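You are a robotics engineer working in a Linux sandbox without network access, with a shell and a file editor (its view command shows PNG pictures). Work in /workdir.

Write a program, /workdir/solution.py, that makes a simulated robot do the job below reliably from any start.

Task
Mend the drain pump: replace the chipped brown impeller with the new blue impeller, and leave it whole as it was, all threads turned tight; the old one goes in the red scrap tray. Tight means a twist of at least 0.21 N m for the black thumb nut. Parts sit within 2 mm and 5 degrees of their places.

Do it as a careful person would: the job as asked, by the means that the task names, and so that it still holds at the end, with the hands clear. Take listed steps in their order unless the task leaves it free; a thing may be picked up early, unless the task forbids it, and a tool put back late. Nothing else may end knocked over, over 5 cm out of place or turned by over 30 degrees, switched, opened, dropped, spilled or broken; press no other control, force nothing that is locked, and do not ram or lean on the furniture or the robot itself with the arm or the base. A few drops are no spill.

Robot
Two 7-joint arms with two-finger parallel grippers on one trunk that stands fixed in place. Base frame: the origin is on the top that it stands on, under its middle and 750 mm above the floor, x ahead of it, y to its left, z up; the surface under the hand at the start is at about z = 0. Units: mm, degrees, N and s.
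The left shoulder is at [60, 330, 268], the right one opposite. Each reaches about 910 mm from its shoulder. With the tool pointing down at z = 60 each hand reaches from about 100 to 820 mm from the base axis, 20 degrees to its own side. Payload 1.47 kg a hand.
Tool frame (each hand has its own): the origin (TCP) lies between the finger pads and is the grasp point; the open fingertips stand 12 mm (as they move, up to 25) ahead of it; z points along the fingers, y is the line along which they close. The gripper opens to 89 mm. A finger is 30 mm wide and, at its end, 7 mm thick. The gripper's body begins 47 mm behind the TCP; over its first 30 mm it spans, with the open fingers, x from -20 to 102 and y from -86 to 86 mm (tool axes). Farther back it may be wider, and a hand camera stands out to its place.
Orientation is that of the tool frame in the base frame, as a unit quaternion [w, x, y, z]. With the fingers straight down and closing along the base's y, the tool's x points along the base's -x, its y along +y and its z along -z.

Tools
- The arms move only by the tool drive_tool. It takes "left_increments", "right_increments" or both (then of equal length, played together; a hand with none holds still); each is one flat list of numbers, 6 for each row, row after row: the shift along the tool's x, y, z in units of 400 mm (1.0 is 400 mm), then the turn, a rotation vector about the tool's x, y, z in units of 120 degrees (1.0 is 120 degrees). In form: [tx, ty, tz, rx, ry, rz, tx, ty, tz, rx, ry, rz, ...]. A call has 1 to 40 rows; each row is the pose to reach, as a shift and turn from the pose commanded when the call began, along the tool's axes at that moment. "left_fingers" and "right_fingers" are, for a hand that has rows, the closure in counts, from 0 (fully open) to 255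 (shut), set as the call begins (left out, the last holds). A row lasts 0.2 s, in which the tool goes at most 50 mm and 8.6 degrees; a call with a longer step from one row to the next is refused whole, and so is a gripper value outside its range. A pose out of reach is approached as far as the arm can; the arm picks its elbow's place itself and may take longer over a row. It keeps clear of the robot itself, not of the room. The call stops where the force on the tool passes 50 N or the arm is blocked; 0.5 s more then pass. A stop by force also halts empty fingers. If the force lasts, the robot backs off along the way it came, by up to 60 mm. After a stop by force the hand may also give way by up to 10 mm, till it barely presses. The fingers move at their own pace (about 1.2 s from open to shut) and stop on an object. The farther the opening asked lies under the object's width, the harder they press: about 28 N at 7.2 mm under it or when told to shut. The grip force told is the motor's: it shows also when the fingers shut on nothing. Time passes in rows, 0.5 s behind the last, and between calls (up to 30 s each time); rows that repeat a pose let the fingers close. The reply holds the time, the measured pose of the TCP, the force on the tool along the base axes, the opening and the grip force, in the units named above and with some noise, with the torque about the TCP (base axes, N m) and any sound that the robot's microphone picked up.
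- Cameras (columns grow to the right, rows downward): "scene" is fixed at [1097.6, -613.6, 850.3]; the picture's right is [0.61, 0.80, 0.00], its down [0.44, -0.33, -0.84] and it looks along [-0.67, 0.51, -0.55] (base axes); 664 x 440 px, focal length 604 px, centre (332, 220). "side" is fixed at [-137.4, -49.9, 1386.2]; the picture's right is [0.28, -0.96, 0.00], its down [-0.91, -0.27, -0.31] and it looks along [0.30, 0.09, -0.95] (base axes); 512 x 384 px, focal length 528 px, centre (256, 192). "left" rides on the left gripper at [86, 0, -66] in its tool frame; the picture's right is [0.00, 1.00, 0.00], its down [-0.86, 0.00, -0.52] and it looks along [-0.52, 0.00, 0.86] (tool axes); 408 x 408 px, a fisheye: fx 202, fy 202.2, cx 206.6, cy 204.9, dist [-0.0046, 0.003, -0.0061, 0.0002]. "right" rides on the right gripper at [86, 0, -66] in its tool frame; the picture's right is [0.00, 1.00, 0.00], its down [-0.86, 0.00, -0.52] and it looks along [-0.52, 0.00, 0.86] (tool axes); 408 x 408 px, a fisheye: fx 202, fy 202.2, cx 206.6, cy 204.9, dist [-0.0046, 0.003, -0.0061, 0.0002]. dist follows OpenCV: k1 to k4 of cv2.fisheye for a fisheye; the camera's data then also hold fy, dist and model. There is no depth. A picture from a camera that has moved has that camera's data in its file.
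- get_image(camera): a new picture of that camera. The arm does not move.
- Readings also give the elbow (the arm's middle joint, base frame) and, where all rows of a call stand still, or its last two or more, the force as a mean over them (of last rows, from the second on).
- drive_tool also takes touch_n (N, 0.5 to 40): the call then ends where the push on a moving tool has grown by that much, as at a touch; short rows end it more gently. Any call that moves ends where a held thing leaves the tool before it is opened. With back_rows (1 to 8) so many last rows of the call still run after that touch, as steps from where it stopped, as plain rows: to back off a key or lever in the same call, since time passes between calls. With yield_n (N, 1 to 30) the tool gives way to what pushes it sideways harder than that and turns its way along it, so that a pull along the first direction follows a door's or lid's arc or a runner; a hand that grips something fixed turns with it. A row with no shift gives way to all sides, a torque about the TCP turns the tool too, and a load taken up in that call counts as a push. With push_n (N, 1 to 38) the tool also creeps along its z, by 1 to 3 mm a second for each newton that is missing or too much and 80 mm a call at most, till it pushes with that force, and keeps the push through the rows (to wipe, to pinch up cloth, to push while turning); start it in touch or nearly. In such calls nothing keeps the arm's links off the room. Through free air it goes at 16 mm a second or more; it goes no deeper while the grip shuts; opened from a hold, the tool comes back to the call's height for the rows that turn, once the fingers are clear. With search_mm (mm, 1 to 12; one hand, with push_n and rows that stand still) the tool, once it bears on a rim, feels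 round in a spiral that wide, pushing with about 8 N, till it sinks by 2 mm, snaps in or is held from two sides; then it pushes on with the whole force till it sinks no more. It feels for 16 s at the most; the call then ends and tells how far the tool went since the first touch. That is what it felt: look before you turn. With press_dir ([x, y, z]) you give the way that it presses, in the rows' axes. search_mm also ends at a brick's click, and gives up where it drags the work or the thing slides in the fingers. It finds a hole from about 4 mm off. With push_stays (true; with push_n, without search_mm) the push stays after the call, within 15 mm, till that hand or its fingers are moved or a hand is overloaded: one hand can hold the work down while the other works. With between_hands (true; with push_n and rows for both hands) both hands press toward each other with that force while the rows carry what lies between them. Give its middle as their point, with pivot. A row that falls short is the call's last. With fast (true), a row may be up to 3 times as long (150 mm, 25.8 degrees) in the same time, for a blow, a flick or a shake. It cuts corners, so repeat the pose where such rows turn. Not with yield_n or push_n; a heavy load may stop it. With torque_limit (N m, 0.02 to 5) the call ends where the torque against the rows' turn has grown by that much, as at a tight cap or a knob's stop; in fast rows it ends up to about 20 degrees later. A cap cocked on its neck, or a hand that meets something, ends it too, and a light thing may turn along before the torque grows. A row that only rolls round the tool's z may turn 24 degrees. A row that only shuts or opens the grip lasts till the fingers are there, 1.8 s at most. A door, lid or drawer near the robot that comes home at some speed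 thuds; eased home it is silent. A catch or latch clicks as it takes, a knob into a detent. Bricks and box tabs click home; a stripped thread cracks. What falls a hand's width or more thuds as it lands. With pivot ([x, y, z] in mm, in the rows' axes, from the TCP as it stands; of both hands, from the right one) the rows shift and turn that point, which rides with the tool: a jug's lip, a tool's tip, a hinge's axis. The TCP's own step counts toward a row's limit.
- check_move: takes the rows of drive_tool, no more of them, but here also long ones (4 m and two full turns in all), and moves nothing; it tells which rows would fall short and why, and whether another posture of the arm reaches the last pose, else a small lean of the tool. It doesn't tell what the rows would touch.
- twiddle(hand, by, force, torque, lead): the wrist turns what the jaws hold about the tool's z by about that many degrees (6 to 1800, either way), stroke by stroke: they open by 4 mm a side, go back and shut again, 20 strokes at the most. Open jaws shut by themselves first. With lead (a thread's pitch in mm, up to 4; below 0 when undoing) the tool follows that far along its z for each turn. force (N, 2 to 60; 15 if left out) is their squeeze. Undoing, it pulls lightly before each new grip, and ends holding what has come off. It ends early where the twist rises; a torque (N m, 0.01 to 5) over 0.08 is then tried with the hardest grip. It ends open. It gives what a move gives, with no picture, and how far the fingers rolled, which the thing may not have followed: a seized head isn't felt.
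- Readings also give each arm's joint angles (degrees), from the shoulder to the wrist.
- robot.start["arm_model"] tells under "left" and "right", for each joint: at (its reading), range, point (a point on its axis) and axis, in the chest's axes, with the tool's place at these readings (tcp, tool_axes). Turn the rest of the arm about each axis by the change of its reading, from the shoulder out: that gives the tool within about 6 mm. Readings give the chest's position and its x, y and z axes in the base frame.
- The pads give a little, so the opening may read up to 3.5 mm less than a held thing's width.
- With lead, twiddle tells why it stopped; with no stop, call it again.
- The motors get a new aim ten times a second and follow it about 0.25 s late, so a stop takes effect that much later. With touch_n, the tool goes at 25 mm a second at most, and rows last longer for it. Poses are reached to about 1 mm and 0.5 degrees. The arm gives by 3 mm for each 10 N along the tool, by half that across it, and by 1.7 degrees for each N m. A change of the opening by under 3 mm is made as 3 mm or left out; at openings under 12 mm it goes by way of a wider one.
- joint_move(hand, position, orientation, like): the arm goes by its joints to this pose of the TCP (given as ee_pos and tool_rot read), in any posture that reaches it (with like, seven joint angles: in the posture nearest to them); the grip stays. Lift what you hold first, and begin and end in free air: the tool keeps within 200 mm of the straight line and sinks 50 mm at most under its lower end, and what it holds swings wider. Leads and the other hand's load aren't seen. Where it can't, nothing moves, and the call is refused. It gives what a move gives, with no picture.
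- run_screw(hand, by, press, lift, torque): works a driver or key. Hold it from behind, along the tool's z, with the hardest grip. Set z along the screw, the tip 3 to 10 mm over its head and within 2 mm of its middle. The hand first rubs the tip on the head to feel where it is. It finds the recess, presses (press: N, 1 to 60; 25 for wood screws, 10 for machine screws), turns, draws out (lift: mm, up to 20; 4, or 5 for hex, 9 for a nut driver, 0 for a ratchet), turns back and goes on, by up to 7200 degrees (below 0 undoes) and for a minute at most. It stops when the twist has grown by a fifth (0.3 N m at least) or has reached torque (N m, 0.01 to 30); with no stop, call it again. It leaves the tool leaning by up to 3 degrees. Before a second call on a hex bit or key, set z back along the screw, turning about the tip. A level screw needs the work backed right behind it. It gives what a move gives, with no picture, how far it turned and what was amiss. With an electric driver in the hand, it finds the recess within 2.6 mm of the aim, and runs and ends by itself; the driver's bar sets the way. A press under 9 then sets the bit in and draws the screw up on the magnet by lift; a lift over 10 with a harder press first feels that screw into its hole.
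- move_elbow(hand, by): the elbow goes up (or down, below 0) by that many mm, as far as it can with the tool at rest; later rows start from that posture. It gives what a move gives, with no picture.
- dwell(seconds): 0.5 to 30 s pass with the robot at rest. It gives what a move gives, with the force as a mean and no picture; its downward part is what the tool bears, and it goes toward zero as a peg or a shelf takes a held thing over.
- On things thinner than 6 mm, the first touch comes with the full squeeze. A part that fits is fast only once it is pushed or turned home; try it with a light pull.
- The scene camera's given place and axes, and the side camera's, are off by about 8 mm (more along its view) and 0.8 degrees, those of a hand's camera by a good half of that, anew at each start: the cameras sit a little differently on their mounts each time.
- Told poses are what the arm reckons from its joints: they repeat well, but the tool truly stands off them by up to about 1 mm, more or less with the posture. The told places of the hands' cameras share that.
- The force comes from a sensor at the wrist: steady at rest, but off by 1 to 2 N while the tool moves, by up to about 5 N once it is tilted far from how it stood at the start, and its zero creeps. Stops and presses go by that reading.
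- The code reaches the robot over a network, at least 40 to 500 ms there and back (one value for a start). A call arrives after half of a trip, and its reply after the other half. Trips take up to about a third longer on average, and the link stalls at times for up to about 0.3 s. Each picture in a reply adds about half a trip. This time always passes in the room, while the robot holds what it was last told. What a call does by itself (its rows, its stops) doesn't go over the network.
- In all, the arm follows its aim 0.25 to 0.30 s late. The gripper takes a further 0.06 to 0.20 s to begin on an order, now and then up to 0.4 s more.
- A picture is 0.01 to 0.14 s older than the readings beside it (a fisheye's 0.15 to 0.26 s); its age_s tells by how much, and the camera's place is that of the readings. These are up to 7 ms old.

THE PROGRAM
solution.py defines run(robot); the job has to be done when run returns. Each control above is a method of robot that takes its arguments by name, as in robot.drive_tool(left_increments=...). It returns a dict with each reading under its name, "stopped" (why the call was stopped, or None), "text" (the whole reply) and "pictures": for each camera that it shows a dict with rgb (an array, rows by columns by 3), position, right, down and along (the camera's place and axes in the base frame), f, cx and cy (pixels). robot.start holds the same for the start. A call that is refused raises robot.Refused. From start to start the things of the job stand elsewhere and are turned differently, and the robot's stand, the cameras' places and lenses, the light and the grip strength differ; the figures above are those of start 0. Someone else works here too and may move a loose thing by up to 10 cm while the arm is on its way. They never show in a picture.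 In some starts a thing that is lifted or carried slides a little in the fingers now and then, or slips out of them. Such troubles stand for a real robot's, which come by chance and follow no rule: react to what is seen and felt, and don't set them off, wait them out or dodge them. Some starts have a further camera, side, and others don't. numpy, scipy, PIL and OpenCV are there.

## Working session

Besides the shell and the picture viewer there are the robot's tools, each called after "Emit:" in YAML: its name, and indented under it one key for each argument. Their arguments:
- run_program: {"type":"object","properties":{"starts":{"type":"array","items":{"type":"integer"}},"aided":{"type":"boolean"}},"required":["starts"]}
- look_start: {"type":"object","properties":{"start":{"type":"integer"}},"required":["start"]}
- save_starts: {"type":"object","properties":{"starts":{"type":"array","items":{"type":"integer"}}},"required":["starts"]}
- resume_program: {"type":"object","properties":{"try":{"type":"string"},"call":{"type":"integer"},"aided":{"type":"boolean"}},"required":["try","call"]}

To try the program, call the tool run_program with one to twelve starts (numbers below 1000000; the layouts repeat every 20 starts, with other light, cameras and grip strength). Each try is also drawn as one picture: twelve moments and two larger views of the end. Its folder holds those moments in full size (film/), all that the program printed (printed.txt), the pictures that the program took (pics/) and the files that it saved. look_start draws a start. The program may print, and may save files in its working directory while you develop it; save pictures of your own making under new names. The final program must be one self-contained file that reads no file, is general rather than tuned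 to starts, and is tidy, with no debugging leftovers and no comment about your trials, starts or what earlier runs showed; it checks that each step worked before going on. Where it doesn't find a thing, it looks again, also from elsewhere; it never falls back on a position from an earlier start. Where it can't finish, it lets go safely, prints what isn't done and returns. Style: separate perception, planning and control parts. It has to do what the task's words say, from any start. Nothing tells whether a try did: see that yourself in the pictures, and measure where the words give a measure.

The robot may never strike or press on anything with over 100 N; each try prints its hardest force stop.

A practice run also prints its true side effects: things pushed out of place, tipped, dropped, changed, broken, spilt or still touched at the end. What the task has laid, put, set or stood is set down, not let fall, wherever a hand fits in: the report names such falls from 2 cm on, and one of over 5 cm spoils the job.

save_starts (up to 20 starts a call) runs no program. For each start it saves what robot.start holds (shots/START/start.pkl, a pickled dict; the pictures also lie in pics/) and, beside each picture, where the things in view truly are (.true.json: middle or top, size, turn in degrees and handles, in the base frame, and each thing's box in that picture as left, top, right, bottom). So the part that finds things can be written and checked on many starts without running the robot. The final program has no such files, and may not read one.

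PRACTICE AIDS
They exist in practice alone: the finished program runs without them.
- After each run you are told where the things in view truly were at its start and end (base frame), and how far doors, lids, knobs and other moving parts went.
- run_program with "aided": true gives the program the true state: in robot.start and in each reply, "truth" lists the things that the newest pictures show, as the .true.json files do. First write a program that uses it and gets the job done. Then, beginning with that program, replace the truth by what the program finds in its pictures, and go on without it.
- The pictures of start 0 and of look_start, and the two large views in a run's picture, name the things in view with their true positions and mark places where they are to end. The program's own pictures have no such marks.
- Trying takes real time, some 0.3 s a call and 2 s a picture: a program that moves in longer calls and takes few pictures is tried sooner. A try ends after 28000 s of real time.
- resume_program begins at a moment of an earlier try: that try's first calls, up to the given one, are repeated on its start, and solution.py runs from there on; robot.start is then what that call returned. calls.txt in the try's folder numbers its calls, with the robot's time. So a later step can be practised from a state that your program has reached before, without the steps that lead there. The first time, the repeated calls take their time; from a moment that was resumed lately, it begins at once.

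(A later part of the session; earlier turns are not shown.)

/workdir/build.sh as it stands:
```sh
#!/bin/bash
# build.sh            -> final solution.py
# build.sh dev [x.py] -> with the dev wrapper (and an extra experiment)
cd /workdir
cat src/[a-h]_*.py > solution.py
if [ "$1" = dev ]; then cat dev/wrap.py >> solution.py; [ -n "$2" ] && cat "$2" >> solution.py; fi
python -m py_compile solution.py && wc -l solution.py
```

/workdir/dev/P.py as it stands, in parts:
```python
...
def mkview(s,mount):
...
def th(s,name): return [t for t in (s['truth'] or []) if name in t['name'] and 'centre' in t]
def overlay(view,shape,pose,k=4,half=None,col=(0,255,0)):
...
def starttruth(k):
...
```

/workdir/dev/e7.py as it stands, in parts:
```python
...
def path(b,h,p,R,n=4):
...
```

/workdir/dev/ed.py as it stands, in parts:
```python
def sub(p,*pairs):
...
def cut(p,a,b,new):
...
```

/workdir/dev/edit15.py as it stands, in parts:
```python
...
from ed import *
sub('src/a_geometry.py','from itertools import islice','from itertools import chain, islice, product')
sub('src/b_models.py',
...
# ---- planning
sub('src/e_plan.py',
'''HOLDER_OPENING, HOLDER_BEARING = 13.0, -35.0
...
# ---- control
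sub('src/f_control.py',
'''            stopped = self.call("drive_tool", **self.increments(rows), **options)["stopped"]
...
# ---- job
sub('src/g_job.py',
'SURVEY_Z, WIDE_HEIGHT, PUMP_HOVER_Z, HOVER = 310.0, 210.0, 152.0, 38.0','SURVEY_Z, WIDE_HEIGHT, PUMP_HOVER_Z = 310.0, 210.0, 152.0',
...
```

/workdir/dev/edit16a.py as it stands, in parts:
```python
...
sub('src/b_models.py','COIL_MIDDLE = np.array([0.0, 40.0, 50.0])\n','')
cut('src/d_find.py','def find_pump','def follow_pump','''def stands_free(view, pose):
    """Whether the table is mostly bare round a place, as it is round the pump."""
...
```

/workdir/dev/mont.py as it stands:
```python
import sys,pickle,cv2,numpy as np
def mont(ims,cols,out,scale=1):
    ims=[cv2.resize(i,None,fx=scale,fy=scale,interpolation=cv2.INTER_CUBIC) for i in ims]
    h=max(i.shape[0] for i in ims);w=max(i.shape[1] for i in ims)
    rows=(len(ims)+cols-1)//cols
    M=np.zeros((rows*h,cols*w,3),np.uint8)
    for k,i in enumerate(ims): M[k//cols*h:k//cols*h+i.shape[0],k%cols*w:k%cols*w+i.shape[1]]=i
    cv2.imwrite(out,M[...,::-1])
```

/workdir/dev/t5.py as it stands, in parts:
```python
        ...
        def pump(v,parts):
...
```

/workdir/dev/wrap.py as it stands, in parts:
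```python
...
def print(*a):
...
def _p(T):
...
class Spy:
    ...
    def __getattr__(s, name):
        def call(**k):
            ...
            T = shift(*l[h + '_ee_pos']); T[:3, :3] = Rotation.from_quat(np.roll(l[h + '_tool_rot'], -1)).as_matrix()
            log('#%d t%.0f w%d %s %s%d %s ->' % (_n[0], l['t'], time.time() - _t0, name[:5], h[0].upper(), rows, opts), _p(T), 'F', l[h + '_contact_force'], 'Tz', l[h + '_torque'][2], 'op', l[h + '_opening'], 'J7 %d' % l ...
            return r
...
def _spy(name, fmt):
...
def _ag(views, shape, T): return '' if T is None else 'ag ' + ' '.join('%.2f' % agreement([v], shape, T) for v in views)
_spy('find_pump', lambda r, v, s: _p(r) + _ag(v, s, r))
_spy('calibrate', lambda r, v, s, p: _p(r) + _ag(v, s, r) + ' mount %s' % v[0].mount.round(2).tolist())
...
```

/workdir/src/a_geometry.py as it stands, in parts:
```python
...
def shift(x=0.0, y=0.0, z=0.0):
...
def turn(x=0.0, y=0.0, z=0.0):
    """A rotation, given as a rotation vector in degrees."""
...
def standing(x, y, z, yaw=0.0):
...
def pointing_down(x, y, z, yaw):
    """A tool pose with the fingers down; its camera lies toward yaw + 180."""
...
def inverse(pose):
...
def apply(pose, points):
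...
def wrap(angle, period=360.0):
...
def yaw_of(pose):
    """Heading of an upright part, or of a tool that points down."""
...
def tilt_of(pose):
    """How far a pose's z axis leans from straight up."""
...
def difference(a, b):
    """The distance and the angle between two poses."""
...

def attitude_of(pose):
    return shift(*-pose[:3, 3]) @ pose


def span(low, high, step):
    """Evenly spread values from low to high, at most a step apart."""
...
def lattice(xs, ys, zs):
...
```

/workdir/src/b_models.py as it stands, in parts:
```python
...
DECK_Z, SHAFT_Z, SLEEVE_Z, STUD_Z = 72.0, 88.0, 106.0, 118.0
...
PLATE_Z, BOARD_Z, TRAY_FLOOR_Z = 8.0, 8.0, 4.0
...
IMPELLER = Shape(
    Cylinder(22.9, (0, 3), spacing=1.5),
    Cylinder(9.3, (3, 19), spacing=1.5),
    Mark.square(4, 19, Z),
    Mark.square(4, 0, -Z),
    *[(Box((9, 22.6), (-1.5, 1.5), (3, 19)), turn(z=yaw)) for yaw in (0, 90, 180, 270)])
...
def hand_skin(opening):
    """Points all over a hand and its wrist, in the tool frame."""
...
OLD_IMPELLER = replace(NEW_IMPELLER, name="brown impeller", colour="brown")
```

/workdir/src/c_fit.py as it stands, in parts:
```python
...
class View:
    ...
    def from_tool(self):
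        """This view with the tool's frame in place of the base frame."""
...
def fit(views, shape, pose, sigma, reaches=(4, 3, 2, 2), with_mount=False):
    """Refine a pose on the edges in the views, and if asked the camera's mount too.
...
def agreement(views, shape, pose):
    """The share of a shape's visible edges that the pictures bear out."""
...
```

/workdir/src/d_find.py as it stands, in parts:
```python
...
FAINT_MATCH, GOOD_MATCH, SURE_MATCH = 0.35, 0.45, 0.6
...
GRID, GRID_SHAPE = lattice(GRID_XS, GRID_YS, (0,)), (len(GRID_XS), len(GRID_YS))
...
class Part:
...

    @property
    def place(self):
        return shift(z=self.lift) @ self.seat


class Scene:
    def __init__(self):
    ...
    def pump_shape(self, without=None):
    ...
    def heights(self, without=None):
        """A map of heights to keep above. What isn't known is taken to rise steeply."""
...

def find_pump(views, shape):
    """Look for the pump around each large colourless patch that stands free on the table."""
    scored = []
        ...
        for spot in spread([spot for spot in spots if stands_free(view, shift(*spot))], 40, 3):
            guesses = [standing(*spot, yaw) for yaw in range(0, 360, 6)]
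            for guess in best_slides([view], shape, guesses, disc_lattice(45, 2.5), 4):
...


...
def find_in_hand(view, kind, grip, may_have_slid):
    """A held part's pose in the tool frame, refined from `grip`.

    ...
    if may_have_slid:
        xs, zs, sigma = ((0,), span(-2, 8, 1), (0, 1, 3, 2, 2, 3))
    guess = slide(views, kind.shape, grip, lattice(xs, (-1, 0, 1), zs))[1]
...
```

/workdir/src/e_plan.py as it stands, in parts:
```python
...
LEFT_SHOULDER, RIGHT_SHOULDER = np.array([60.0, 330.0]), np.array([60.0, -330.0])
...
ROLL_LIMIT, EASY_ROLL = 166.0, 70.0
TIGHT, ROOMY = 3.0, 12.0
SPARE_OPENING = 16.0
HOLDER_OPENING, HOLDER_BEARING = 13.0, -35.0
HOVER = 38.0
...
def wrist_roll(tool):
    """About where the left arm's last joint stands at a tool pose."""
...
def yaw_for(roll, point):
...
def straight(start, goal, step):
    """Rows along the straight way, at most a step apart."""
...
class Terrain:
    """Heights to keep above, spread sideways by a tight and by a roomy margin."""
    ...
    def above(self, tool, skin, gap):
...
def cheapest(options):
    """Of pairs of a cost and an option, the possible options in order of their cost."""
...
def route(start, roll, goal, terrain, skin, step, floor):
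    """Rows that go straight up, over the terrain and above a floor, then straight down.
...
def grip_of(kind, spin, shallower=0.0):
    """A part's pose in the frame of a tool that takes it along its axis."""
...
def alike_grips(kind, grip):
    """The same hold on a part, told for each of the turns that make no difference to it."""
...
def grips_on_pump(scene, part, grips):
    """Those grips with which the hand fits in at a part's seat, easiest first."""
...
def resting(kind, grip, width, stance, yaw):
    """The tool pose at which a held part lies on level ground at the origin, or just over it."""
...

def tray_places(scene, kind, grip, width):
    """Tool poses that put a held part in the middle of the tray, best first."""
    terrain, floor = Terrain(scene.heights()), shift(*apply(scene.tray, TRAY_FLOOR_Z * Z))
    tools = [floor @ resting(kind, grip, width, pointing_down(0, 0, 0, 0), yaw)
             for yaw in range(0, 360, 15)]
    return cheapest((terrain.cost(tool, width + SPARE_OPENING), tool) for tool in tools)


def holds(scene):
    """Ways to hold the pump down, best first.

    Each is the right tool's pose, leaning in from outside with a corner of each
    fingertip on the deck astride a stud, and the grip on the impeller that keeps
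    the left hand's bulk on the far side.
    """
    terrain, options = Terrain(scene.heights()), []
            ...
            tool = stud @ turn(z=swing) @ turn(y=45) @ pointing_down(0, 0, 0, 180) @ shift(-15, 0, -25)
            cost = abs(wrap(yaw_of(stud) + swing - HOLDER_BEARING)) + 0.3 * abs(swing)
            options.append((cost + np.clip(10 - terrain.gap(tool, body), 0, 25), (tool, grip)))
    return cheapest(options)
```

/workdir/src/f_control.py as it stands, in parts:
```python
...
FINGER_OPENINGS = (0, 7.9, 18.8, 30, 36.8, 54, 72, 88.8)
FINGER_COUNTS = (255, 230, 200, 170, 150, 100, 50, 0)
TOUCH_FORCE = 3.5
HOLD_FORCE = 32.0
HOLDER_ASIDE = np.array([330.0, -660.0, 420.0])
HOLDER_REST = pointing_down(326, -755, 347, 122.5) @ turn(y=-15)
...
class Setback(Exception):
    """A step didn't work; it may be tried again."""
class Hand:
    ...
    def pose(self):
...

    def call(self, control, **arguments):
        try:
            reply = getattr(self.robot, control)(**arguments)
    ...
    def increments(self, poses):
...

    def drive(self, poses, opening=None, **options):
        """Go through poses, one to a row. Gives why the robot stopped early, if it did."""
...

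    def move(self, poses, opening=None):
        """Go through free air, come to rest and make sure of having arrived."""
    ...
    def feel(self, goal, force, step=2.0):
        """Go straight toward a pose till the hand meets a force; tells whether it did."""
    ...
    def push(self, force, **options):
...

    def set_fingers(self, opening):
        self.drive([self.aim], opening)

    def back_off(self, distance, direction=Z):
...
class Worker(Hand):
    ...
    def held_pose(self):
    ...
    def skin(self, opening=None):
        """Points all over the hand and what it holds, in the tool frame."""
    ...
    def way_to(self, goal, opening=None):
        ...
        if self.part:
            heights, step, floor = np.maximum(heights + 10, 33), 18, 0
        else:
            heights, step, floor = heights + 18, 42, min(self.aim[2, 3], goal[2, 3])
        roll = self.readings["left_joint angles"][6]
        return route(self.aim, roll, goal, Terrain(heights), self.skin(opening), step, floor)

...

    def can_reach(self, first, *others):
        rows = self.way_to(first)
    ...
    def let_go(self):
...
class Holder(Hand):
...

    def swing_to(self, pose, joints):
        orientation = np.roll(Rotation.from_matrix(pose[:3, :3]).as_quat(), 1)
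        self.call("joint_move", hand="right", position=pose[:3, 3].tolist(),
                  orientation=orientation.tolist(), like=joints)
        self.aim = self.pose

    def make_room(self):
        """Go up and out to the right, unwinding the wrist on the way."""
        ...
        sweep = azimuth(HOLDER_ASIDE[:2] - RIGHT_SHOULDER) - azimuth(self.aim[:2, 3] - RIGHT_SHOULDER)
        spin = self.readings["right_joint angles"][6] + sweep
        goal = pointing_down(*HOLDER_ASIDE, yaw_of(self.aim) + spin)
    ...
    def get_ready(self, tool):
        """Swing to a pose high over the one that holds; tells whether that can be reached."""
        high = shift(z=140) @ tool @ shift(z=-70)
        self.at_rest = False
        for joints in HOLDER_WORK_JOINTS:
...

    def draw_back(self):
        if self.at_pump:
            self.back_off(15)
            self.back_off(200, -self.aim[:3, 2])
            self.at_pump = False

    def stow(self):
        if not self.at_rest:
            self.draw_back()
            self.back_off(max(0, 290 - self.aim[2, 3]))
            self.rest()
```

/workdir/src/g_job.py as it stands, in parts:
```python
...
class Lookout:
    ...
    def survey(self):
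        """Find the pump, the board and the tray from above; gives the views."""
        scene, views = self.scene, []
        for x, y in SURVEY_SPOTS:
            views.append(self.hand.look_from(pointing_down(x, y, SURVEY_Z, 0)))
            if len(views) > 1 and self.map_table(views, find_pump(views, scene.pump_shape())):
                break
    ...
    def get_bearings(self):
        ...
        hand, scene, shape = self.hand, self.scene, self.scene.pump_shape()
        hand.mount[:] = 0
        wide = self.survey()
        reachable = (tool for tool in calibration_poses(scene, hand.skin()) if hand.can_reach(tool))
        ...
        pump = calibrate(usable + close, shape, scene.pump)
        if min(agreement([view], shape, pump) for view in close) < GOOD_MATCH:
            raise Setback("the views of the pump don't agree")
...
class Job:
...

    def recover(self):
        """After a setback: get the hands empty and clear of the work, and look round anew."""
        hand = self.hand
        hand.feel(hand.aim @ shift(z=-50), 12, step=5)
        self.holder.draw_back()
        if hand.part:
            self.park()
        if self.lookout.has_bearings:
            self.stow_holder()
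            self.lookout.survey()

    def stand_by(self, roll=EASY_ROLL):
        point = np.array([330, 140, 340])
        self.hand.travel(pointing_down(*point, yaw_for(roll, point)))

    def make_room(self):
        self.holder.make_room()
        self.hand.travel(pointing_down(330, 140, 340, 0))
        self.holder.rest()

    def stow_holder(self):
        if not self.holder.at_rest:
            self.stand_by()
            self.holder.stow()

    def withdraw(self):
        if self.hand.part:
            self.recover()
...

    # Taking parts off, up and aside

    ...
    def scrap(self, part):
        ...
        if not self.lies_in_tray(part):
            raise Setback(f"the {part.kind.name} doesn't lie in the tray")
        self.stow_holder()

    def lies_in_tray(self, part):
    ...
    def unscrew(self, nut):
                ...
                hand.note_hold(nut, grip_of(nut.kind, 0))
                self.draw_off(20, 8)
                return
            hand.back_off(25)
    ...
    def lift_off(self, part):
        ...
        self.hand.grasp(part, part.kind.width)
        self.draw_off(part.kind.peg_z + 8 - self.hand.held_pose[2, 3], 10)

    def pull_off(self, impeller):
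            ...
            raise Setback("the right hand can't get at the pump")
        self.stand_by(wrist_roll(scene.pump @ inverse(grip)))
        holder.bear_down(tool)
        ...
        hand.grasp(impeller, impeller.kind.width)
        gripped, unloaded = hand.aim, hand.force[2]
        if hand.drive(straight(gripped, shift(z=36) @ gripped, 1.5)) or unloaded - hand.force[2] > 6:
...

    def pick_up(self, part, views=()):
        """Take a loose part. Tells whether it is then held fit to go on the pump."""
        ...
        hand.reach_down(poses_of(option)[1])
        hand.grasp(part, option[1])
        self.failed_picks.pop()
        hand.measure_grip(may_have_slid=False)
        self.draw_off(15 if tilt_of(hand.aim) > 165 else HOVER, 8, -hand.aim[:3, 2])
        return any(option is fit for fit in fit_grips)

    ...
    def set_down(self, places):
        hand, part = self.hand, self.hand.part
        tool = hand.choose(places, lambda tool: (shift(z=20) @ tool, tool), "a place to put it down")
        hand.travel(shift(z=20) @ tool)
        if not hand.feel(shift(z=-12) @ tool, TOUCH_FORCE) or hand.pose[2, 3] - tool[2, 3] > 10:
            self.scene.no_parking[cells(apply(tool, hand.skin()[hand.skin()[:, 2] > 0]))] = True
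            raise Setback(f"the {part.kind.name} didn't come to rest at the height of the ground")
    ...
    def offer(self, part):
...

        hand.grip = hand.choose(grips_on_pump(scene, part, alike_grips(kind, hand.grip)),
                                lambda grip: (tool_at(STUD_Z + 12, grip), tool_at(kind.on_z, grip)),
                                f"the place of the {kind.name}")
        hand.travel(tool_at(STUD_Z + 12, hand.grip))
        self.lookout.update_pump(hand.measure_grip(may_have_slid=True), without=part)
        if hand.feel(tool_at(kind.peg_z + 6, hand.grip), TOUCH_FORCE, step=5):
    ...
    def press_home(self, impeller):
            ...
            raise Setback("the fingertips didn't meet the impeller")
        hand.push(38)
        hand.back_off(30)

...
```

```bash
cd /workdir/dev; cp -r ../src ../src_015; cat > edit16b.py <<'E'
from ed import *
sub('src/a_geometry.py','''def attitude_of(pose):
    return shift(*-pose[:3, 3]) @ pose


''','')
sub('src/d_find.py','''def find_pump(views, shape):
''','''def find_pump(views, shape, yaws):
''','''for yaw in range(0, 360, 6)]''','''for yaw in yaws]''',
'''((0,), span(-2, 8, 1), (0, 1, 3, 2, 2, 3))''','''((0,), span(-2, 14, 1), (0, 1, 3, 2, 2, 3))''')

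cut('src/e_plan.py','def tray_places','def holds','''def tray_places(scene, kind, grip, width):
    """Tool poses that put a held part in the tray, not too near the shoulder, best first."""
    terrain, options = Terrain(scene.heights()), []
    tools = [resting(kind, grip, width, pointing_down(0, 0, 0, 0), yaw) for yaw in range(0, 360, 15)]
    for place in lattice((0, -30, 30), (0, -20, 20), (TRAY_FLOOR_Z,)):
        spot = apply(scene.tray, place)
        cramp = max(0, CRAMPED_REACH - np.linalg.norm(spot[:2] - LEFT_SHOULDER))
        options += [(terrain.cost(tool, width + SPARE_OPENING) + np.linalg.norm(place) + 6 * cramp, tool)
                    for tool in shift(*spot) @ tools]
    return cheapest(options)


''')
sub('src/e_plan.py','''TIGHT, ROOMY = 3.0, 12.0
''','''CRAMPED_REACH = 215.0
TIGHT, ROOMY = 3.0, 12.0
''','''            cost = abs(wrap(yaw_of(stud) + swing - HOLDER_BEARING)) + 0.3 * abs(swing)
''','''            side_on = wrap(yaw_of(stud) + swing)
            cost = abs(side_on - HOLDER_BEARING) + 4 * max(0, side_on) + 0.3 * abs(swing)
''','HOLDER_OPENING, HOLDER_BEARING = 13.0, -35.0','HOLDER_OPENING, HOLDER_BEARING = 13.0, -40.0',
'''    the left hand's bulk on the far side.
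''','''    the left hand's bulk on the far side. Leaning in from the left would cross the arms.
''')

sub('src/f_control.py','''HOLD_FORCE = 32.0
''','''HOLD_FORCE, FIT_FORCE = 32.0, 42.0
LONGEST_SLIDE = 16.0
EASY_JOINTS = [35, -29, 0, 125, 0, 83]
HOLDER_HIGH_Z = 315.0
''','''    def set_fingers(self, opening):
''','''    def strain(self, way, distance):
        """Work a tight fit straight up (way 1) or down (-1); tells whether it went that far.

        Under load the arm gives sideways too, which would cock the part and jam it.
        So the load grows in steps, and each step yields to the force from the side.
        """
        unloaded, start, at_full_force = self.force, self.pose, 0
        for _ in range(24):
            load = self.force - unloaded
            missing = FIT_FORCE + way * load[2]
            at_full_force += missing < 4
            if at_full_force > 2 or way * (self.pose - start)[2, 3] > distance:
                break
            if self.send([shift(*0.3 * load[:2], way * min(0.35 * missing, 5)) @ self.aim] * 3):
                break
        went = way * (self.pose - start)[2, 3]
        self.drive(straight(self.aim, shift(*(self.pose - self.aim)[:3, 3]) @ self.aim, 8))
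        return went > distance

    def swing_to(self, pose, joints):
        """Go to a pose by the joints, into the posture nearest to the given one."""
        orientation = np.roll(Rotation.from_matrix(pose[:3, :3]).as_quat(), 1)
        self.call("joint_move", hand=self.side, position=pose[:3, 3].tolist(),
                  orientation=orientation.tolist(), like=joints)
        self.aim = self.pose

    def set_fingers(self, opening):
''','''    def swing_to(self, pose, joints):
        orientation = np.roll(Rotation.from_matrix(pose[:3, :3]).as_quat(), 1)
        self.call("joint_move", hand="right", position=pose[:3, 3].tolist(),
                  orientation=orientation.tolist(), like=joints)
        self.aim = self.pose

''','',
'''            heights, step, floor = np.maximum(heights + 10, 33), 18, 0
''','''            heights, step, floor = np.maximum(heights, 25) + LONGEST_SLIDE + 5, 18, 0
''','''        roll = self.readings["left_joint angles"][6]
        return route(self.aim, roll, goal,''','''        return route(self.aim, self.roll, goal,''',
'''    def call(self, control, **arguments):
        try:''','''    @property
    def roll(self):
        return self.readings[f"{self.side}_joint angles"][6]

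    def call(self, control, **arguments):
        try:''','''self.readings["right_joint angles"][6] + sweep''','''self.roll + sweep''',
'''        high = shift(z=140) @ tool @ shift(z=-70)
''','''        high = shift(z=HOLDER_HIGH_Z - tool[2, 3]) @ tool
''','''    def draw_back(self):
        if self.at_pump:
            self.back_off(15)
            self.back_off(200, -self.aim[:3, 2])
            self.at_pump = False
''','''    def ease_off(self):
        if self.at_pump:
            self.back_off(15)
            self.at_pump = False
''','''            self.draw_back()
            self.back_off(max(0, 290 - self.aim[2, 3]))
''','''            self.ease_off()
            self.back_off(max(0, HOLDER_HIGH_Z - self.aim[2, 3]))
''','''    def can_reach(self, first''','''    def stand_by(self, roll=None):
        """Wait to the left of the pump, low if a part is held, and bring the elbow back up."""
        roll = np.clip(self.roll, -140, 140) if roll is None else roll
        tool = pointing_down(*STAND_BY, yaw_for(roll, STAND_BY))
        if self.part:
            tool = Terrain(self.scene.heights()).above(shift(z=-tool[2, 3]) @ tool, self.skin(), 60)
        self.travel(tool)
        self.swing_to(tool, [*EASY_JOINTS, float(roll)])

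    def can_reach(self, first''','''EASY_JOINTS = [35''','''STAND_BY = np.array([330.0, 140.0, 340.0])
EASY_JOINTS = [35''')
cut('src/f_control.py','    def drive(self','    def move(','''    def send(self, rows, **options):
        """Play one call's rows. Gives why the robot stopped early, if it did."""
        stopped = self.call("drive_tool", **self.increments(rows), **options)["stopped"]
        if stopped and "left the tool" in stopped:
            # Either hand may set this off. Let the fingers show whether a part is lost, then go on.
            self.aim = self.pose
            self.call("dwell", seconds=1.5)
            rows = rows[np.argmin([sum(difference(row, self.aim)) for row in rows]):]
            stopped = self.call("drive_tool", **self.increments(rows), **options)["stopped"]
        self.aim = self.pose if stopped else rows[-1]
        return stopped

    def drive(self, poses, opening=None, **options):
        """Go through poses, one to a row. Gives why the hand didn't get through, if so."""
        size = 40 if options else 20
        if opening is not None:
            counts = np.interp(opening, FINGER_OPENINGS, FINGER_COUNTS)
            options[f"{self.side}_fingers"] = round(counts)
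        for first in range(0, len(poses), size):
            stopped = self.send(poses[first:first + size], **options)
            if stopped or difference(self.aim, self.pose)[0] > 20:
                self.aim = self.pose
                return stopped or "it fell short"
        return None

''')

sub('src/g_job.py','''        scene, views = self.scene, []
''','''        scene, views = self.scene, []
        yaws = yaw_of(scene.pump) + span(-30, 30, 6) if self.has_bearings else range(0, 360, 6)
''','find_pump(views, scene.pump_shape())','find_pump(views, scene.pump_shape(), yaws)',
'for view in close) < GOOD_MATCH:','for view in close) < SURE_MATCH:',
'''        hand.mount[:] = 0
''','''        hand.mount[:], scene.pump = 0, None
''')
cut('src/g_job.py','    def recover(self','    # Taking parts off','''    def recover(self):
        """After a setback: get the hands clear of the work and empty, and look round anew."""
        hand = self.hand
        if hand.feel(hand.aim @ shift(z=-50), 12, step=5) and hand.part:
            self.leave(mounted=False)
        if self.lookout.has_bearings:
            self.clear_hands()
            if hand.part:
                self.park()
            self.lookout.survey()

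    def make_room(self):
        self.holder.make_room()
        self.hand.travel(pointing_down(*STAND_BY, 0))
        self.holder.rest()

    def clear_hands(self):
        self.holder.ease_off()
        self.hand.stand_by()
        self.holder.stow()

    def withdraw(self):
        if self.hand.part:
            self.recover()
        self.clear_hands()

''')
sub('src/g_job.py','''            raise Setback(f"the {part.kind.name} doesn't lie in the tray")
        self.stow_holder()
''','''            raise Setback(f"the {part.kind.name} doesn't lie in the tray")
        self.clear_hands()
''','''        self.stand_by()
        options''','''        hand.stand_by()
        options''','self.stand_by(wrist_roll(','hand.stand_by(wrist_roll(',
'''        hand.grasp(part, option[1])
        self.failed_picks.pop()
        hand.measure_grip(may_have_slid=False)
        self.draw_off(15 if tilt_of(hand.aim) > 165 else HOVER, 8, -hand.aim[:3, 2])
''','''        hand.grasp(part, option[1])
        hand.measure_grip(may_have_slid=False)
        self.draw_off(15 if tilt_of(hand.aim) > 165 else HOVER, mounted=False)
        self.failed_picks.pop()
''','''                self.draw_off(20, 8)
                return''','''                self.draw_off(20, mounted=True)
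                return''','''self.hand.held_pose[2, 3], 10)''','''self.hand.held_pose[2, 3], mounted=True)''',
'''        tool = hand.choose(places, lambda tool: (shift(z=20) @ tool, tool), "a place to put it down")
        hand.travel(shift(z=20) @ tool)
        if not hand.feel(shift(z=-12) @ tool, TOUCH_FORCE) or hand.pose[2, 3] - tool[2, 3] > 10:
''','''        over = shift(z=LONGEST_SLIDE + 12)
        tool = hand.choose(places, lambda tool: (over @ tool, tool), "a place to put it down")
        hand.travel(over @ tool)
        if not hand.feel(shift(z=-12) @ tool, TOUCH_FORCE) or (hand.pose - tool)[2, 3] > LONGEST_SLIDE:
''','''        hand.grip = hand.choose(grips_on_pump(scene, part, alike_grips(kind, hand.grip)),
                                lambda grip: (tool_at(STUD_Z + 12, grip), tool_at(kind.on_z, grip)),
                                f"the place of the {kind.name}")
        hand.travel(tool_at(STUD_Z + 12, hand.grip))
''','''        clear_z = STUD_Z + LONGEST_SLIDE + 5
        hand.grip = hand.choose(grips_on_pump(scene, part, alike_grips(kind, hand.grip)),
                                lambda grip: (tool_at(clear_z, grip), tool_at(kind.on_z, grip)),
                                f"the place of the {kind.name}")
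        hand.travel(tool_at(clear_z, hand.grip))
''','''        hand.push(38)
''','''        hand.strain(-1, SHAFT_Z - DECK_Z + 5)
''')
cut('src/g_job.py','        gripped, unloaded = hand.aim','    def pick_up','''        if not hand.strain(1, SHAFT_Z - DECK_Z + 2):
            self.leave(mounted=True)
            raise Setback("the impeller doesn't come off its shaft")
        self.draw_off(20, mounted=True)
        self.clear_hands()

    def draw_off(self, distance, mounted):
        """Draw the held part out along the fingers, making sure that it comes freely."""
        hand, kind = self.hand, self.hand.part.kind
        if hand.feel(hand.aim @ shift(z=-distance), 10, step=4):
            self.leave(mounted)
            raise Setback(f"the {kind.name} doesn't come away freely")

    def leave(self, mounted):
        """Let go of a part that is stuck, where it is."""
        part = self.hand.part
        part.pose, part.mounted = self.hand.let_go(), mounted

''')
sub('dev/wrap.py',"_spy('find_pump', lambda r, v, s: _p(r) + _ag(v, s, r))","_spy('find_pump', lambda r, v, s, y: _p(r) + _ag(v, s, r))",
"'J7 %d' % l[h + '_joint angles'][6]","'J %d %d %d' % tuple(l[h + '_joint angles'][j] for j in (0, 2, 6))")
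E
python edit16b.py; cd ..; ./build.sh; python dev/names.py; cat dev/t8.py | head -30
```

```text
2048 solution.py
undefined {}
unused []
unknown attrs []
long [1160, 1185, 1270, 1735]
from P import *
from scipy.spatial import ConvexHull
rng=np.random.default_rng(int(sys.argv[1]) if len(sys.argv)>1 else 0)
COM={'thumb nut':[0,0,10.5],'cover':[0,-2,18],'blue impeller':[0,0,7]}
def settle(kind,R):
    P=kind.shape.skin(); P=P[ConvexHull(P).vertices]-COM[kind.name]
    u=R[2,:3].copy(); f=lambda u:-(u@P.T).min(-1)
    for s in (0.03,0.03,0.01,0.003):
        for _ in range(80):
            c=unit(u+s*rng.normal(size=(60,3))); b=c[f(c).argmin()]
            if f(b)<f(u)-1e-6: u=b
    cur=R[:3,:3]@u; ax=np.cross(cur,Z); a=np.degrees(np.arctan2(np.linalg.norm(ax),cur[2]))
    return turn(*unit(ax)*a)@attitude_of(R)
def drop(sc,kind,R,xy):
    R=settle(kind,R); T=shift(*xy,0)@shift(*-apply(R,kind.middle*Z))@R; p=apply(T,kind.shape.skin()); g=sc.ground(p)
    return shift(z=g.max()-p[:,2].min())@T
def scene_of(k):
    S=load('009_start'+k); mount=np.array(MOUNTS[k]); sc=Scene()
    V=[mkview(s,mount) for s in S if s['tag'] in('over','pump')]
    sc.pump=find_pump(V[:1],sc.pump_shape()); sc.board=find_rectangle(V[:1],BOARD,'wood',.6); sc.tray=find_rectangle(V[:1],TRAY,'red',.45)
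    sc.note_open_table(V); b=th(S[0],'blue')[0]; sc.new.pose=standing(*b['centre'][:2],8,b['yaw']); return sc
def inside(shape,pose,pts):
    for solid,at in shape.solids:
        q=apply(inverse(pose@at),pts)
        if isinstance(solid,Box) and ((q>solid.bounds[:,0])&(q<solid.bounds[:,1])).all(1).any(): return True
        if isinstance(solid,Cylinder) and ((np.hypot(q[:,0],q[:,1])<solid.radius)&(q[:,2]>solid.zs[0])&(q[:,2]<solid.zs[1])).any(): return True
    return False
if __name__=='__main__':
  for k in sys.argv[3:]:
    base=scene_of(k)
```

```bash
cd /workdir/dev; grep -E "find_in_hand|pic2[6-9]|pic30" ../runs/015_start0/log.txt | cut -c1-170 | tail -8; cat > t13.py <<'E'
from P import *
st=pickle.load(open('/workdir/runs/015_start0/'+sorted([f for f in os.listdir('/workdir/runs/015_start0') if f.startswith('state')],key=lambda f:int(f[6:-4]))[-1],'rb'))
S=load('015_start0')
for i in (26,27,28,29,30):
    v=mkview(S[i],np.array(st['mount'])); t=th(S[i],'brown')
    for spin in (0,):
        g=find_in_hand(v,OLD_IMPELLER,grip_of(OLD_IMPELLER,spin),True)
        print(i,None if g is None else (g[:3,3],tilt_of(g),agreement([v.from_tool()],IMPELLER,g)), t and v.tool[2,3]-t[0]['centre'][2]+9.5)
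for k in range(20):
    T=starttruth(k); m=[t for n,t in T.items() if 'motor' in n][0]; tr=[t for n,t in T.items() if 'scrap tray' in n][0]
    sc=Scene(); sc.pump=standing(*m['centre'][:2],0,m['yaw']); sc.tray=standing(*tr['centre'][:2],0,tr['yaw'])
    for p in sc.parts: p.mounted=p is sc.old
    sc.open_table[:]=((GRID[:,1]>-330)&(GRID[:,0]<460)).reshape(GRID_SHAPE)
    H=holds(sc); t0=time.time(); TP=tray_places(sc,OLD_IMPELLER,grip_of(OLD_IMPELLER,0),45.6); dt=time.time()-t0
    boxes={n:t for n,t in T.items() if any(w in n for w in('leaflet','trousers','laundry','bottle'))and 'size' in t and 'centre' in t}
    pts=apply(H[0][0],hand_skin(13)); gaps={}
    for n,t in boxes.items():
        q=np.abs(apply(inverse(standing(*t['centre'],t.get('yaw',0) or 0)),pts))-np.array(t['size'])/2
        gaps[n.split()[-1]]=round(np.linalg.norm(np.maximum(q,0),axis=1).min())
    print(k,np.round(m['centre'][:2]),round(m['yaw']),[round(wrap(yaw_of(h[0])+180)) for h in H[:6]],'roll',round(wrist_roll(sc.pump@inverse(H[0][1]))),gaps,'tray r %d -> %d'%(np.linalg.norm(sc.tray[:2,3]-LEFT_SHOULDER),np.linalg.norm(TP[0][:2,3]-LEFT_SHOULDER)),round(wrist_roll(TP[0])),'%.1fs'%dt)
E
python t13.py
```

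```text
#113 pic26 motor 260,-135,59 -94 0; blue 264,121,18 172 0; cover 126,-134,26 -87 0; nut 379,-91,9 -127 0; nut 214,44,17 -92 0; brown 260,-135,82 -94 0
#116 pic27 motor 260,-135,59 -94 0; blue 264,121,18 172 0; cover 126,-134,26 -87 0; nut 379,-91,9 -127 0; nut 214,44,17 -92 0; brown 260,-135,82 -94 0
#127 pic28 motor 260,-135,59 -94 0; blue 264,121,18 172 0; cover 126,-134,26 -87 0; nut 379,-91,9 -127 0; nut 214,44,17 -92 0; brown 260,-135,82 -94 0
#139 pic29 motor 260,-135,59 -94 0; blue 264,121,18 172 0; cover 126,-134,26 -87 0; nut 379,-91,9 -127 0; nut 214,44,17 -92 0; brown 224,256,76 -120 0
#141 pic30 motor 260,-135,59 -94 0; blue 264,121,18 172 0; cover 126,-134,26 -87 0; nut 379,-91,9 -127 0; nut 214,44,17 -92 0; brown 258,314,76 -120 0
26 None 34.7
27 None 79.6
28 None 79.5
29 (array([ 0.  , -0.27, 35.57]), np.float64(177.51830792743738), np.float64(0.5280509454902138)) 38.3
30 (array([ 0.  ,  0.52, 34.84]), np.float64(178.9482076623806), np.float64(0.5105991495665985)) 38.7
0 [ 260. -135.] -94 [-46, -58, -70, -82, -94, -106] roll 153 {'leaflet': 117, 'trousers': 67, 'bottle': 189} tray r 199 -> 199 19 0.0s
1 [ 218. -201.] -35 [-35, -23, -47, -11, -59, 1] roll -142 {'leaflet': 117, 'trousers': 89, 'bottle': 164} tray r 215 -> 215 61 0.0s
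2 [ 288. -138.] -45 [-45, -33, -57, -21, -69, -81] roll -161 {'leaflet': 55} tray r 196 -> 216 3 0.0sTraceback (most recent call last):
  File "/workdir/dev/t13.py", line 10, in <module>
    T=starttruth(k); m=[t for n,t in T.items() if 'motor' in n][0]; tr=[t for n,t in T.items() if 'scrap tray' in n][0]
                                                                       ~~~~~~~~~~~~~~~~~~~~~~~~~~~~~~~~~~~~~~~~~~~~~^^^
IndexError: list index out of range
```

```bash
cd /workdir/dev; cat > t14.py <<'E'
from P import *
st=pickle.load(open('/workdir/runs/015_start0/state_106.pkl','rb')) if os.path.exists('/workdir/runs/015_start0/state_106.pkl') else pickle.load(open(sorted(glob.glob('/workdir/runs/015_start0/state*'),key=lambda f:int(f.split('_')[-1][:-4]))[-1],'rb'))
S=load('015_start0'); ims=[]
for i in (29,30):
    v=mkview(S[i],np.array(st['mount'])); t=th(S[i],'brown')[0]
    T=inverse(v.tool)@standing(*t['centre'],t['yaw'])@shift(z=-10); print(T[:3,3],yaw_of(T),t['centre'],t['yaw'],t['tilt'])
    g=find_in_hand(v,OLD_IMPELLER,grip_of(OLD_IMPELLER,0),True); w=v.from_tool()
    g2=fit([w],IMPELLER,shift(*T[:3,3])@turn(y=180),(2,1,1,2,2,3)); print(g[:3,3],agreement([w],IMPELLER,g),g2[:3,3],agreement([w],IMPELLER,g2))
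    ims+=[overlay(w,IMPELLER,g,5,55),overlay(w,IMPELLER,g2,5,55)]
mont(ims,2,'/workdir/v/m.png')
E
python t14.py; sed -i "s/tr=\[t for n,t in T.items() if 'scrap tray' in n\]\[0\]/tr=[t for n,t in T.items() if 'scrap' in n][-1]; tr['centre']=tr.get('centre') or tr.get('top')/" t13.py; python - <<'E'
from P import *
print(list(starttruth(3).items())[:12])
E
```

```text
[-3.49 -0.24 38.8 ] -0.15506103630296764 [224.0, 256.0, 76.0] -120.0 0
[ 0.   -0.27 35.57] 0.5280509454902138 [-3.93 -0.03 38.83] 0.6681703923549849
[-3.63 -0.09 39.2 ] -0.09783471753920026 [258.0, 314.0, 76.0] -120.0 0
[ 0.    0.52 34.84] 0.5105991495665985 [-3.91  0.07 38.75] 0.606512307830571
[('pump motor', {'name': 'pump motor', 'centre': [328.0, -230.0, 59.0], 'size': [170.0, 120.0, 118.0], 'yaw': -144.0, 'tilt': 0, 'foot_top_z': [0.0, 118.0], 'box': [320, 162, 400, 257]}), ('new blue impeller', {'name': 'new blue impeller', 'centre': [250.0, 26.0, 18.0], 'size': [46.0, 46.0, 19.0], 'yaw': 130.0, 'tilt': 0, 'foot_top_z': [8.0, 27.0], 'box': [225, 210, 248, 233]}), ('pump cover', {'name': 'pump cover', 'centre': [323.0, -217.0, 98.0], 'size': [128.0, 93.0, 52.0], 'yaw': -144.0, 'tilt': 0, 'foot_top_z': [72.0, 124.0], 'box': [343, 167, 390, 224]}), ('black thumb nut', {'name': 'black thumb nut', 'centre': [375.0, -196.0, 114.0], 'size': [28.0, 28.0, 17.0], 'yaw': -144.0, 'tilt': 0, 'foot_top_z': [106.0, 123.0], 'box': [353, 155, 369, 171]}), ('scrap', {'name': 'scrap', 'top': [262.0, 258.0, 4.0], 'size': [124.0, 104.0], 'yaw': -78.0}), ('bagged beige trousers', {'name': 'bagged beige trousers', 'centre': [352.0, -573.0, 29.0], 'size': [278.0, 303.0, 22.0], 'yaw': -103.0, 'tilt': 0, 'foot_top_z': [18.0, 40.0], 'box': [468, 141, 512, 230]}), ('open laundry bag', {'name': 'open laundry bag', 'centre': [365.0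, -577.0, 21.0], 'corners': [[559.0, -436.0, 18.0], [215.0, -359.0, 2.0], [137.0, -710.0, 2.0], [481.0, -787.0, 17.0]], 'top_z': 48.0, 'box': [448, 125, 512, 227]}), ('folded sarong', {'name': 'folded sarong', 'centre': [353.0, -574.0, 9.0], 'size': [281.0, 301.0, 18.0], 'yaw': -103.0, 'tilt': 0, 'foot_top_z': [0.0, 18.0], 'box': [466, 149, 484, 206]}), ('paper slip', {'name': 'paper slip', 'centre': [624.0, -470.0, 1.0], 'corners': [[660.0, -448.0, 0.0], [616.0, -429.0, 0.0], [588.0, -493.0, 0.0], [632.0, -512.0, 0.0]], 'top_z': 1.0, 'own_corners': [[616.0, -429.0, 0.0], [588.0, -493.0, 0.0], [632.0, -512.0, 0.0], [660.0, -448.0, 0.0]], 'lies_open': 1.0, 'box': [467, 94, 504, 123]}), ('perfume spray bottle', {'name': 'perfume spray bottle', 'centre': [629.0, -307.0, 29.0], 'size': [68.0, 58.0, 232.0], 'yaw': 173.0, 'tilt': 90, 'foot_top_z': [0.0, 58.0], 'box': [364, 61, 473, 117]}), ('pump parts board', {'name': 'pump parts board', 'centre': [246.0, 22.0, 4.0], 'size': [170.0, 190.0, 8.0], 'yaw': -82.0, 'tilt': 0, 'foot_top_z': [0.0, 8.0], 'box': [193, 180, 281, 272]}), ('drain pump leaflet', {'name': 'drain pump leaflet', 'centre': [564.0, 76.0, 133.0], 'size': [420.0, 193.0, 265.0], 'yaw': -90.0, 'tilt': 0, 'foot_top_z': [0.0, 265.0], 'box': [138, 0, 357, 143]})]
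```

View /workdir/v/m.png

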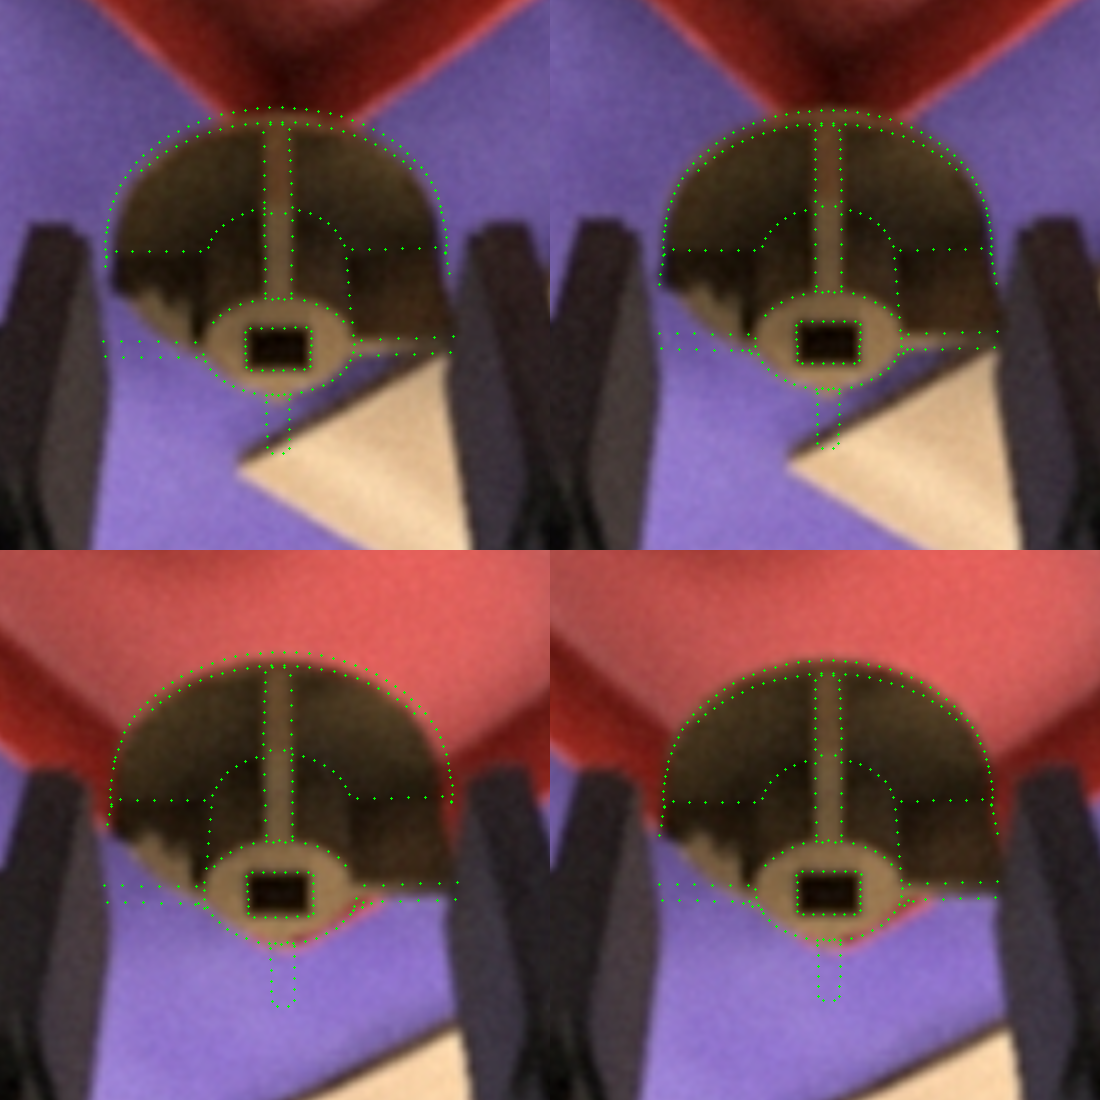

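```bash
cd /workdir/dev; sed -i 's/for i in (26,27,28,29,30)/for i in ()/' t13.py; python t13.py
```

```text
0 [ 260. -135.] -94 [-46, -58, -70, -82, -94, -106] roll 153 {'leaflet': 117, 'trousers': 67, 'bottle': 189} tray r 199 -> 199 19 0.0s
1 [ 218. -201.] -35 [-35, -23, -47, -11, -59, 1] roll -142 {'leaflet': 117, 'trousers': 89, 'bottle': 164} tray r 215 -> 215 61 0.0s
2 [ 288. -138.] -45 [-45, -33, -57, -21, -69, -81] roll -161 {'leaflet': 55} tray r 196 -> 216 3 0.0s
3 [ 328. -230.] -144 [-12, 0, -96, -108, -120, -132] roll -80 {'trousers': 168, 'bottle': 73, 'leaflet': 1} tray r 214 -> 214 35 0.0s
4 [ 225. -263.] -98 [-50, -62, -74, -86, -98, -110] roll 156 {'leaflet': 202, 'trousers': 18} tray r 232 -> 232 75 0.0s
5 [ 246. -156.] -26 [-38, -26, -50, -14, -62, -2] roll -137 {'leaflet': 112, 'trousers': 83} tray r 258 -> 258 -9 0.0s
6 [ 223. -248.] -73 [-37, -49, -61, -25, -73, -85] roll -164 {'trousers': 24, 'leaflet': 191, 'bottle': 197} tray r 218 -> 218 66 0.0s
7 [ 179. -165.] -89 [-41, -53, -65, -77, -89, -101] roll 162 {'trousers': 86, 'leaflet': 135, 'bottle': 198} tray r 172 -> 172 61 0.0s
8 [ 162. -151.] -141 [-9, 3, -93, -105, -117, -129] roll -63 {'leaflet': 0, 'trousers': 175, 'bottle': 161} tray r 161 -> 180 11 0.0s
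9 [ 337. -180.] -121 [-73, -85, -97, -109, -121, -133] roll 120 {'leaflet': 158, 'trousers': 20, 'bottle': 227} tray r 244 -> 244 28 0.0s
10 [ 334. -239.] -103 [-55, -67, -79, -91, -103, -115] roll 141 {'leaflet': 118, 'trousers': 26, 'bottle': 154} tray r 208 -> 208 40 0.0s
11 [ 276. -202.] -110 [-62, -74, -86, -98, -110, -122] roll 138 {'leaflet': 191, 'trousers': 18} tray r 249 -> 249 59 0.0s
12 [ 283. -192.] -76 [-28, -40, -52, -64, -76, -88] roll 166 {'leaflet': 70, 'trousers': 98, 'bottle': 128} tray r 210 -> 210 58 0.0s
13 [ 238. -147.] -142 [-10, 2, -94, -106, -118, 14] roll -72 {'leaflet': 0, 'trousers': 182, 'bottle': 145} tray r 202 -> 222 10 0.0s
14 [ 355. -180.] -80 [-44, -32, -56, -68, -80, -92] roll 160 {'leaflet': 54, 'bottle': 83, 'trousers': 96} tray r 228 -> 228 71 0.0s
15 [ 250. -139.] -138 [-6, -90, 6, -102, -114, -126] roll -70 {'trousers': 187, 'leaflet': 0, 'bottle': 179} tray r 239 -> 239 138 0.0s
16 [ 217. -235.] -59 [-47, -35, -59, -23, -11, -71] roll -165 {'leaflet': 188, 'trousers': 27, 'bottle': 208} tray r 214 -> 214 6 0.0s
17 [ 349. -165.] -56 [-44, -56, -32, -20, -68, -8] roll -161 {'trousers': 119, 'leaflet': 8} tray r 220 -> 220 71 0.0s
18 [ 316. -129.] -67 [-43, -55, -67, -31, -79, -19] roll 164 {'leaflet': 51, 'bottle': 110, 'trousers': 95} tray r 196 -> 196 63 0.0s
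19 [ 268. -219.] -102 [-54, -66, -78, -90, -102, -114] roll 147 {'leaflet': 166, 'trousers': 31, 'bottle': 208} tray r 216 -> 216 66 0.0s
```

```bash
cd /workdir/dev; cat > t15.py <<'E'
from P import *
for k in range(20):
    T=starttruth(k); m=[t for n,t in T.items() if 'motor' in n][0]; L=T['drain pump leaflet']
    sc=Scene(); sc.pump=standing(*m['centre'][:2],0,m['yaw'])
    for p in sc.parts: p.mounted=p is sc.old
    sc.open_table[:]=((GRID[:,1]>-330)&(GRID[:,0]<460)).reshape(GRID_SHAPE)
    H=holds(sc); out=[]
    sheet=np.array([[u,(v-0.5)*L['size'][1],(v-0.5)*L['size'][2]] for u in span(-210,210,5) for v in span(0,1,0.02)])
    sheet=apply(standing(*L['centre'],L['yaw']),sheet)
    from scipy.spatial import cKDTree
    tr=cKDTree(sheet)
    for h in H[:5]: out.append((round(wrap(yaw_of(h[0])+180)),round(tr.query(apply(h[0],hand_skin(13)))[0].min())))
    print(k,sheet[0].round(),sheet[50].round(),out)
E
python t15.py
```

```text
0 [464. 310.   0.] [656. 310. 266.] [(-46, 167), (-58, 173), (-70, 185), (-82, 201), (-94, 216)]
1 [454. 300.   0.] [646. 300. 266.] [(-35, 166), (-23, 145), (-47, 172), (-11, 127), (-59, 183)]
2 [439. 308.   0.] [631. 318. 266.] [(-45, 108), (-33, 100), (-57, 117), (-21, 77), (-69, 131)]
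3 [468. 286.   0.] [660. 286. 266.] [(-12, 43), (0, 18), (-96, 218), (-108, 217), (-120, 217)]
4 [470. 285.   0.] [663. 272. 266.] [(-50, 237), (-62, 252), (-74, 265), (-86, 280), (-98, 279)]
5 [515. 339.   0.] [708. 326. 266.] [(-38, 162), (-26, 141), (-50, 167), (-14, 122), (-62, 178)]
6 [456. 322.   1.] [648. 312. 266.] [(-37, 222), (-49, 235), (-61, 250), (-25, 214), (-73, 262)]
7 [386. 300.   0.] [579. 306. 266.] [(-41, 183), (-53, 189), (-65, 200), (-77, 215), (-89, 230)]
8 [400. 304.   0.] [593. 310. 266.] [(-9, 94), (3, 98), (-93, 272), (-105, 286), (-117, 292)]
9 [505. 299.   0.] [698. 305. 266.] [(-73, 207), (-85, 222), (-97, 231), (-109, 229), (-121, 228)]
10 [426. 257.   0.] [618. 277. 266.] [(-55, 167), (-67, 182), (-79, 196), (-91, 195), (-103, 194)]
11 [494. 308.   0.] [686. 308. 266.] [(-62, 231), (-74, 247), (-86, 260), (-98, 266), (-110, 265)]
12 [458. 279.   1.] [650. 269. 266.] [(-28, 122), (-40, 125), (-52, 135), (-64, 150), (-76, 164)]
13 [468. 330.   1.] [660. 320. 266.] [(-10, 57), (2, 62), (-94, 251), (-106, 258), (-118, 257)]
14 [469. 283.   1.] [662. 279. 266.] [(-44, 98), (-32, 89), (-56, 112), (-68, 126), (-80, 140)]
15 [513. 329.   1.] [705. 319. 266.] [(-6, 88), (-90, 265), (6, 90), (-102, 279), (-114, 283)]
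16 [462. 332.   0.] [655. 319. 266.] [(-47, 223), (-35, 211), (-59, 238), (-23, 205), (-11, 192)]
17 [464. 260.   0.] [656. 260. 266.] [(-44, 64), (-56, 73), (-32, 65), (-20, 45), (-68, 88)]
18 [467. 329.   1.] [659. 319. 266.] [(-43, 97), (-55, 109), (-67, 124), (-31, 92), (-79, 137)]
19 [441. 293.   0.] [633. 303. 266.] [(-54, 206), (-66, 222), (-78, 236), (-90, 246), (-102, 244)]
```

```bash
cd /workdir; ./build.sh dev
```

```text
2115 solution.py
```

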